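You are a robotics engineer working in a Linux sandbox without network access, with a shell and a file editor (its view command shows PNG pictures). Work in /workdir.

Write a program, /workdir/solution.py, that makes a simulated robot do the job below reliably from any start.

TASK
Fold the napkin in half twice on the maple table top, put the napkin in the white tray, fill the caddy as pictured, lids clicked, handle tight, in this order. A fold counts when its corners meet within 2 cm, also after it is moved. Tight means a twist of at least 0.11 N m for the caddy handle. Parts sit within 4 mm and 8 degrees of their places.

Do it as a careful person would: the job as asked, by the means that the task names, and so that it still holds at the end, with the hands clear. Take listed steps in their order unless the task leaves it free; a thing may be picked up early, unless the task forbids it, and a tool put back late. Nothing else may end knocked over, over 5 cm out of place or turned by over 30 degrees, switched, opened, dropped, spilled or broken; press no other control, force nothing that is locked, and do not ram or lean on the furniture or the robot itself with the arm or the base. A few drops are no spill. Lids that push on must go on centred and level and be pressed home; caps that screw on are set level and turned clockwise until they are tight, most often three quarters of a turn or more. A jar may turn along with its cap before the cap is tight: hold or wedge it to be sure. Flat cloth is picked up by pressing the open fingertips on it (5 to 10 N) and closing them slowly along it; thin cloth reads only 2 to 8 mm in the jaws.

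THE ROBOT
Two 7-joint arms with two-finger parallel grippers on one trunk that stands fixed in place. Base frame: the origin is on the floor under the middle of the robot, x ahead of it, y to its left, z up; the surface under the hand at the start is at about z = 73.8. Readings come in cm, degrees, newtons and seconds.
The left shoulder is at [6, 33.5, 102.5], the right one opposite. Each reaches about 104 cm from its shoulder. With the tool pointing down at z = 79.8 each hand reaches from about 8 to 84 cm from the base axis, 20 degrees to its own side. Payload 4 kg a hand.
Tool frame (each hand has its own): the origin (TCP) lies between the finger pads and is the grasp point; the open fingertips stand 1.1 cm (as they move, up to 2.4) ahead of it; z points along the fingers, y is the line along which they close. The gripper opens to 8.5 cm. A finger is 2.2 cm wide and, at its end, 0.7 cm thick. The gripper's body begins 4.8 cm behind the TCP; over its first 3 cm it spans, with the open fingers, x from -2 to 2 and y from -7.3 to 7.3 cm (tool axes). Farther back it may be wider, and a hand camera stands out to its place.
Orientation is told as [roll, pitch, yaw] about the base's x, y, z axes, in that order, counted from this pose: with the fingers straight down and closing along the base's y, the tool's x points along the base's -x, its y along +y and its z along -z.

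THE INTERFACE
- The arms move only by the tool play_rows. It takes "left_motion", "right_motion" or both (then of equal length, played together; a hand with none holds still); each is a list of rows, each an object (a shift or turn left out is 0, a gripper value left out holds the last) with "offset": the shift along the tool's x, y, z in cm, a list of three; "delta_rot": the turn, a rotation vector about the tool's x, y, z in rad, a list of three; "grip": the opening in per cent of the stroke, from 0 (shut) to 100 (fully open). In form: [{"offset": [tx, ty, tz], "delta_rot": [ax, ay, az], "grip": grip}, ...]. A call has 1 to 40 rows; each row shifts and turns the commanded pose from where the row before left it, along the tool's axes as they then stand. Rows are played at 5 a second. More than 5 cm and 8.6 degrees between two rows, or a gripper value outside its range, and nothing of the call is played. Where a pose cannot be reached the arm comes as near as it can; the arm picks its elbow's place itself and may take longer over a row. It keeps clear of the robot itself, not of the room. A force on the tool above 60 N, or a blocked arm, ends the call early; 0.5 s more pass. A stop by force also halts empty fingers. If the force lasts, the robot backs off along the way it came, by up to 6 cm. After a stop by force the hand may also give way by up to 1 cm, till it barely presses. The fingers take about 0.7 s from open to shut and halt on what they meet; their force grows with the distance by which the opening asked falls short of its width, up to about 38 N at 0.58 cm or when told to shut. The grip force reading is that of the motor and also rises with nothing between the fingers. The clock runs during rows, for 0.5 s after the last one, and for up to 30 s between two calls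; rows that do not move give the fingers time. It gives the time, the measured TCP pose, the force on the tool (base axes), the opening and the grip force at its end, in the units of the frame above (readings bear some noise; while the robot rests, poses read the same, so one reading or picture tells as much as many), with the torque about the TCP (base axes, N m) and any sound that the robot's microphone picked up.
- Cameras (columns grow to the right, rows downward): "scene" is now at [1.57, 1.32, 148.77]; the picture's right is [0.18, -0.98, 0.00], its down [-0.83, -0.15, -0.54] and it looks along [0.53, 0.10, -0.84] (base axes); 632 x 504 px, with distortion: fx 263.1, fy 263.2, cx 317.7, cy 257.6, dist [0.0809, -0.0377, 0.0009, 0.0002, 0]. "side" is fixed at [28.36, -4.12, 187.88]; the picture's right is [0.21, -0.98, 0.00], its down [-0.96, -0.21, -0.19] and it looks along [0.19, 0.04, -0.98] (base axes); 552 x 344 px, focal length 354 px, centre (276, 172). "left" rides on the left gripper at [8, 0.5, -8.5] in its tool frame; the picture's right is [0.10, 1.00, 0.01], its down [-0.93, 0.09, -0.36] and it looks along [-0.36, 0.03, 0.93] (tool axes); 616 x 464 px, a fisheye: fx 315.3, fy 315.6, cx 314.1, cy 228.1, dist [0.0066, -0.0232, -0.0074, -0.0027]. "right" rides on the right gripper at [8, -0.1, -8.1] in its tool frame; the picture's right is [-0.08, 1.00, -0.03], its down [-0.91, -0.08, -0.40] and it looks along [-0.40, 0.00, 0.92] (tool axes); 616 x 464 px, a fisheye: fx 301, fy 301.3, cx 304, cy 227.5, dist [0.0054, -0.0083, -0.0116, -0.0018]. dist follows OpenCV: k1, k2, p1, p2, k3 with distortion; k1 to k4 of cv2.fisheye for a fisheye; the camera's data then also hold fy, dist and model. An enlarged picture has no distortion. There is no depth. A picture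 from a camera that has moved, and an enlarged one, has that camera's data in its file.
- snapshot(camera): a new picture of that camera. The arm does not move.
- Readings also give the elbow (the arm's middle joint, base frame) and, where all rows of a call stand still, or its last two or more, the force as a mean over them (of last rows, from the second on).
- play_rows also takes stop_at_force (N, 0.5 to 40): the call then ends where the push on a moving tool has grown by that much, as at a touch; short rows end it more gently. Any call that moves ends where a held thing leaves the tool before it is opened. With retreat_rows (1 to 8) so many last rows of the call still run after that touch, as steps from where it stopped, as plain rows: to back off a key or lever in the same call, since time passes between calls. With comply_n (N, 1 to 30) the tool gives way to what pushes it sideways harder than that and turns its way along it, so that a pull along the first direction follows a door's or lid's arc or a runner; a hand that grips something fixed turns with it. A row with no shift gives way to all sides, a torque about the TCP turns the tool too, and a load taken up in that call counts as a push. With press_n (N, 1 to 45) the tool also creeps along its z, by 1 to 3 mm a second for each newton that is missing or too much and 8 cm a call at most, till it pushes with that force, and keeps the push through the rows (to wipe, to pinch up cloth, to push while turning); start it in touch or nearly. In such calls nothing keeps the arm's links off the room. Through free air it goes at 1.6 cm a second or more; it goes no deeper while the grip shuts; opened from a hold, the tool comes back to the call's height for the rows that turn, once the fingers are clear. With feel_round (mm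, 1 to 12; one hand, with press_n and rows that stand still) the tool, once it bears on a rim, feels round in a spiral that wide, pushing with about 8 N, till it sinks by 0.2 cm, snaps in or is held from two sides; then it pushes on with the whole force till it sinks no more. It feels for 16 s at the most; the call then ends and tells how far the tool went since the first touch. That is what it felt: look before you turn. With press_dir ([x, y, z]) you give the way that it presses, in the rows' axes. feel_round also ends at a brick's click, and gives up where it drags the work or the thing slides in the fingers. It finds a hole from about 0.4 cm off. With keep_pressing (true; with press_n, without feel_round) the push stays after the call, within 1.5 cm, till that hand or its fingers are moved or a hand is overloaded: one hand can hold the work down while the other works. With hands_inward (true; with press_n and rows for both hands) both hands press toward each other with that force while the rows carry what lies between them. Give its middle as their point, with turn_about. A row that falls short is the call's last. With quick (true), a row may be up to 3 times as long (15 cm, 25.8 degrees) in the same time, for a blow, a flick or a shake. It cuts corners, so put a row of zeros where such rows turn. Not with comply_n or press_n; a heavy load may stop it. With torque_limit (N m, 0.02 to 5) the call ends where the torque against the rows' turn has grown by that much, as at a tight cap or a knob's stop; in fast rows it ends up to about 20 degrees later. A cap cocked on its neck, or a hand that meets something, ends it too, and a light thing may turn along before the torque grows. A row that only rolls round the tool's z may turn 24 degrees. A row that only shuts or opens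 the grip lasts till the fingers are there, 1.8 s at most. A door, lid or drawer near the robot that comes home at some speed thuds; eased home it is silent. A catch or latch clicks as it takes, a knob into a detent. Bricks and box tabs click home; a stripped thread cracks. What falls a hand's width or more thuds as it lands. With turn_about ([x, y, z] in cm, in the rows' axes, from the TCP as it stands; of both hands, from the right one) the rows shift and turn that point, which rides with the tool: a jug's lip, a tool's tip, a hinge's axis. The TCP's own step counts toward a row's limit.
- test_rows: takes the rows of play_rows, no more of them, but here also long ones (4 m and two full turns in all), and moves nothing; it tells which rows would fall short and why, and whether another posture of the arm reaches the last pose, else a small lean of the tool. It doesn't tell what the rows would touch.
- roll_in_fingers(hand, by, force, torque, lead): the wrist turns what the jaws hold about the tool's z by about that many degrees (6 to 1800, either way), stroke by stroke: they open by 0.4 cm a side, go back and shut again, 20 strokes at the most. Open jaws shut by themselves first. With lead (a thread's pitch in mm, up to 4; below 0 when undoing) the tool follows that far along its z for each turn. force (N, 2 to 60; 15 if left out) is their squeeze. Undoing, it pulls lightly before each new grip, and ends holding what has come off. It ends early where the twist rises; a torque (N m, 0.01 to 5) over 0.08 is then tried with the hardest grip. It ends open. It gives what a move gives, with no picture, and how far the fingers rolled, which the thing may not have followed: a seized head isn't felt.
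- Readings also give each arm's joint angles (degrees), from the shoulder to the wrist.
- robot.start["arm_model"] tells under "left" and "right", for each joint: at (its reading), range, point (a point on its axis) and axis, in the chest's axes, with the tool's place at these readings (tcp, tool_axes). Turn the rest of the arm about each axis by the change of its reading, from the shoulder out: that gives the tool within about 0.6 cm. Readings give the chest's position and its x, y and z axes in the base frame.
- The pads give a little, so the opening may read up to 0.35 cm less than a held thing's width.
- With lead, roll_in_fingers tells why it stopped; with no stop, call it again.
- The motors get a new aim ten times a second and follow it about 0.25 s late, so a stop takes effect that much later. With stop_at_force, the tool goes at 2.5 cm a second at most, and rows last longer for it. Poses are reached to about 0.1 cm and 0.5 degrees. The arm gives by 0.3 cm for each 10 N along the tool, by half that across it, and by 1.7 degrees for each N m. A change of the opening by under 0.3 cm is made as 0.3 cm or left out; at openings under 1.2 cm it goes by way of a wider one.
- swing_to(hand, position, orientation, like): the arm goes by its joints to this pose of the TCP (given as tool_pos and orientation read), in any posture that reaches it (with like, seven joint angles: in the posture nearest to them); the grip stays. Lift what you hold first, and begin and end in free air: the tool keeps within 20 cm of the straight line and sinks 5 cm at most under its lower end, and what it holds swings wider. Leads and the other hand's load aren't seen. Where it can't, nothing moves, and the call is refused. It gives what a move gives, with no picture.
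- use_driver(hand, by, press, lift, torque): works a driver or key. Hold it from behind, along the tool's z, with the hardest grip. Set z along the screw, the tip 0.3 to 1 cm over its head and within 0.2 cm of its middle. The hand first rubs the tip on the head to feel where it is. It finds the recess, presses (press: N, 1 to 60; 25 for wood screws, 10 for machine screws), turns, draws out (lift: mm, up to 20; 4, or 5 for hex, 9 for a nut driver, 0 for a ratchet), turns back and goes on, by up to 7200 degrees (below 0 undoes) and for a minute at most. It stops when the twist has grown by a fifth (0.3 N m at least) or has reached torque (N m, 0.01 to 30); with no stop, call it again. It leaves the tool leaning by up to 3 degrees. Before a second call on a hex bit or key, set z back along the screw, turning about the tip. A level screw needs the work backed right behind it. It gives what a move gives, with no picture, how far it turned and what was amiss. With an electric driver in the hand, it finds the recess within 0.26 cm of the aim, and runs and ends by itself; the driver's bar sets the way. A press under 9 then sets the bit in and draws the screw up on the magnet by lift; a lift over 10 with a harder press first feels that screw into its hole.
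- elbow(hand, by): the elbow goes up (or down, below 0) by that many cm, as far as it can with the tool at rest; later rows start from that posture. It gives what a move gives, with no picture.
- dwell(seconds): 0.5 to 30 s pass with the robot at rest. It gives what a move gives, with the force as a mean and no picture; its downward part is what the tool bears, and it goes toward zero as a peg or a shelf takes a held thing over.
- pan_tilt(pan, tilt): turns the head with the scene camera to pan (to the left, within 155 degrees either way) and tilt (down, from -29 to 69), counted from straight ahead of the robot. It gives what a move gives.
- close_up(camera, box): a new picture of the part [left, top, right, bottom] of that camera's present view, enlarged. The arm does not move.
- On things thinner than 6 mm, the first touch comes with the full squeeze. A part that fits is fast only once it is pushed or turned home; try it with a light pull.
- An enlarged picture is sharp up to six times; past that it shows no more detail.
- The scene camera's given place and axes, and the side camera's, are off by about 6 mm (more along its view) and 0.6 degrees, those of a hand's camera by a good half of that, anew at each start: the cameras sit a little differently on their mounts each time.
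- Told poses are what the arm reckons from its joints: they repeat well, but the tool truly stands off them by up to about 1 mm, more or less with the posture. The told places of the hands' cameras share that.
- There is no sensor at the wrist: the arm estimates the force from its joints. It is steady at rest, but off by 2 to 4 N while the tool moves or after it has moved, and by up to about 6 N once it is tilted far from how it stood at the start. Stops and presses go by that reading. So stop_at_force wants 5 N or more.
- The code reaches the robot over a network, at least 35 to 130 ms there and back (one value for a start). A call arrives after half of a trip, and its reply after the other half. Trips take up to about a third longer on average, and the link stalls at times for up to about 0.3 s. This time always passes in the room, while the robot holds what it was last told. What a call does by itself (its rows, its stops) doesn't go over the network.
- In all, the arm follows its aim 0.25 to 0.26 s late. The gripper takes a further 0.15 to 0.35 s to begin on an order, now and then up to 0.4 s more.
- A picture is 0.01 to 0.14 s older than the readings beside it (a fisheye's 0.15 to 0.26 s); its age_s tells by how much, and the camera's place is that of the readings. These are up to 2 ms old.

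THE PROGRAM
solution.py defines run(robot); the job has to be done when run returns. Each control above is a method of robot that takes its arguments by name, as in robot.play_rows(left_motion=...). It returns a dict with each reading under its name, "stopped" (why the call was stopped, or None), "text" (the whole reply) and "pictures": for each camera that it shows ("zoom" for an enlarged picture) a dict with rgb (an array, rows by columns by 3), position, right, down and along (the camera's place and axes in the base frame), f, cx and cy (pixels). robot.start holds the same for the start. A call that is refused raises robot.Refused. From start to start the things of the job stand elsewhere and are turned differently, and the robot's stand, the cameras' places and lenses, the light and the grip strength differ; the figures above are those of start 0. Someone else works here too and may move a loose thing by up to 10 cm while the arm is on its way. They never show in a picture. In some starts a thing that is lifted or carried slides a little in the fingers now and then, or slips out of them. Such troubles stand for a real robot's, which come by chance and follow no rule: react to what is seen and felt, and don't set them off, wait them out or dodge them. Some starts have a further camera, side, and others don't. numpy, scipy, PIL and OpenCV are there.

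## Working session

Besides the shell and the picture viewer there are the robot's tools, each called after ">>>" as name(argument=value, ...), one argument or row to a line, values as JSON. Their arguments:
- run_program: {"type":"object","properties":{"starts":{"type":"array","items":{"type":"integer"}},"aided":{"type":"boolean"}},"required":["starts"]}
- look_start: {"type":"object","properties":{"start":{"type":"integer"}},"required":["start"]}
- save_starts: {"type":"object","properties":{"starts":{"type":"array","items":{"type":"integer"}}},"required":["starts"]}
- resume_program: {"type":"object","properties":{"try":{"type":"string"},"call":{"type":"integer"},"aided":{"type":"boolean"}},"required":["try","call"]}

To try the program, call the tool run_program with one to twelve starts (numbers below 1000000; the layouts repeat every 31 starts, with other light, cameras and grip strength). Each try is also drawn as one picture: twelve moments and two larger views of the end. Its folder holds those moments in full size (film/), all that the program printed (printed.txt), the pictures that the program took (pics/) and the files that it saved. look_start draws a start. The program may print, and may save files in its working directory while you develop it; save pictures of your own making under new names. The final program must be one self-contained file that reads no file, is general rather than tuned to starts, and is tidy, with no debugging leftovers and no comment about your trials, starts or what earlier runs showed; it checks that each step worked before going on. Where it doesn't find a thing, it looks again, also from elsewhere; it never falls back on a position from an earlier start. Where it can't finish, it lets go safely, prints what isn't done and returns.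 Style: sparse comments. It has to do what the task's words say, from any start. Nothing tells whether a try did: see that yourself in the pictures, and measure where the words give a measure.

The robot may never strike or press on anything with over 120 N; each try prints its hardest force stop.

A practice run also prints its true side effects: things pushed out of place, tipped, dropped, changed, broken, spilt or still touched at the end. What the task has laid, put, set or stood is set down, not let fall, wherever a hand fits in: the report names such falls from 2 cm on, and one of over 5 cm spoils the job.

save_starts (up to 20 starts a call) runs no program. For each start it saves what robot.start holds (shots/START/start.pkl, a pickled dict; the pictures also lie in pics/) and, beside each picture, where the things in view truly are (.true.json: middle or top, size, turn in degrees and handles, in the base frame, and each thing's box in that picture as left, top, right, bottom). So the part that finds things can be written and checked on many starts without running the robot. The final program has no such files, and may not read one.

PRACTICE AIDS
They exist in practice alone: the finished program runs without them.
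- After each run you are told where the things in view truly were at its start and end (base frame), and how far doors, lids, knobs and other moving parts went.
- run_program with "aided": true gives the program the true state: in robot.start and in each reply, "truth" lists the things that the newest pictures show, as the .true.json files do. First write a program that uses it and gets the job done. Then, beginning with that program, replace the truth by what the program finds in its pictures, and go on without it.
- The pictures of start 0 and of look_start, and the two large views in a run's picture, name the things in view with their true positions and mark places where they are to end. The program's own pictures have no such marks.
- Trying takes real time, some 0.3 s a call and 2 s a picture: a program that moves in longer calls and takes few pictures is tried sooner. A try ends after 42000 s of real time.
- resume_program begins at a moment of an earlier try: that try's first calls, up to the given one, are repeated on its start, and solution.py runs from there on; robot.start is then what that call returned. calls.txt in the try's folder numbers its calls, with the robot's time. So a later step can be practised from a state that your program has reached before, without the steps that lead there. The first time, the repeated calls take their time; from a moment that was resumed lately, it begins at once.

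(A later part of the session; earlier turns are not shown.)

View /workdir/pics/m.png

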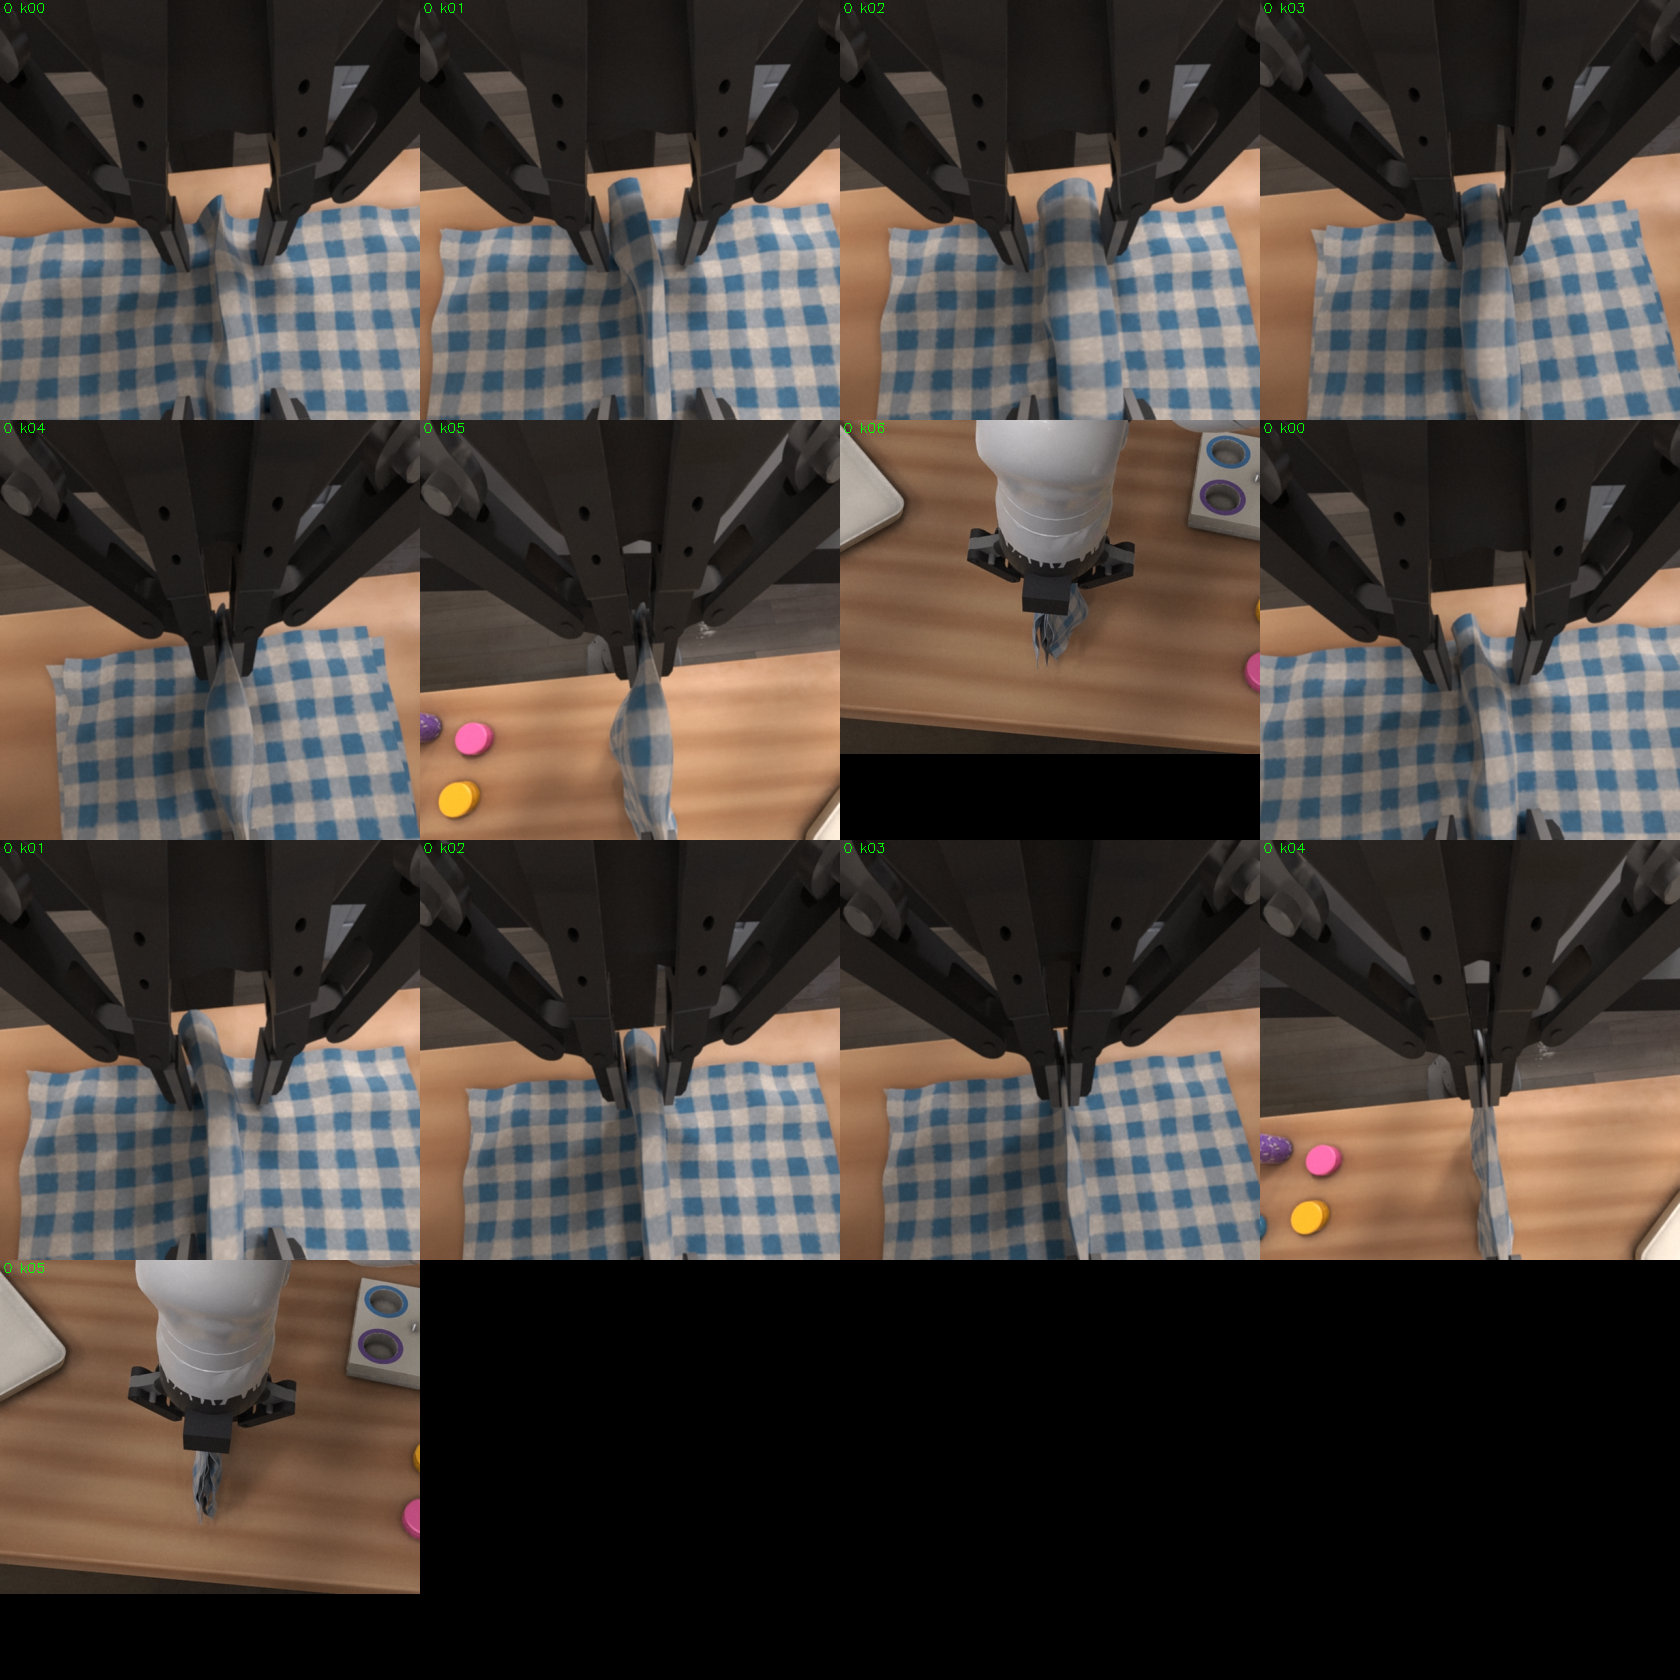

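```bash
cd /workdir && wc -l src/*.py dev/*.py
```

```text
   180 src/a_geom.py
   182 src/b_robot.py
   163 src/c_sight.py
   227 src/d_find.py
   320 src/e_site.py
   202 src/f_parts.py
   242 src/g_caddy.py
   130 src/h_cloth.py
   522 src/i_napkin.py
    34 dev/base0.py
    12 dev/c1.py
    24 dev/c2.py
    37 dev/c3.py
    19 dev/c4.py
    26 dev/c5.py
    11 dev/calls.py
    85 dev/cloth0.py
    27 dev/d1.py
   109 dev/devlib.py
    27 dev/e1.py
    26 dev/e10.py
    15 dev/e11.py
    16 dev/e12.py
    18 dev/e13.py
    22 dev/e14.py
    19 dev/e2.py
    12 dev/e3.py
    19 dev/e4.py
    17 dev/e5.py
    17 dev/e6.py
    22 dev/e7.py
    18 dev/e8.py
    24 dev/e9.py
     7 dev/ed.py
    16 dev/fk.py
     4 dev/last.py
    17 dev/mont.py
    14 dev/n1.py
    14 dev/n2.py
    21 dev/n3.py
    12 dev/n4.py
    12 dev/n5.py
    22 dev/off.py
    19 dev/p1.py
    13 dev/p2.py
    11 dev/p3.py
    19 dev/p4.py
    12 dev/pv.py
    12 dev/q1.py
    15 dev/q2.py
    42 dev/space.py
    22 dev/states.py
     8 dev/t1.py
     9 dev/t2.py
     6 dev/t3.py
     5 dev/t4.py
     6 dev/t5.py
    13 dev/t6.py
    23 dev/t7.py
     8 dev/tail.py
     6 dev/truth.py
  3212 total
```

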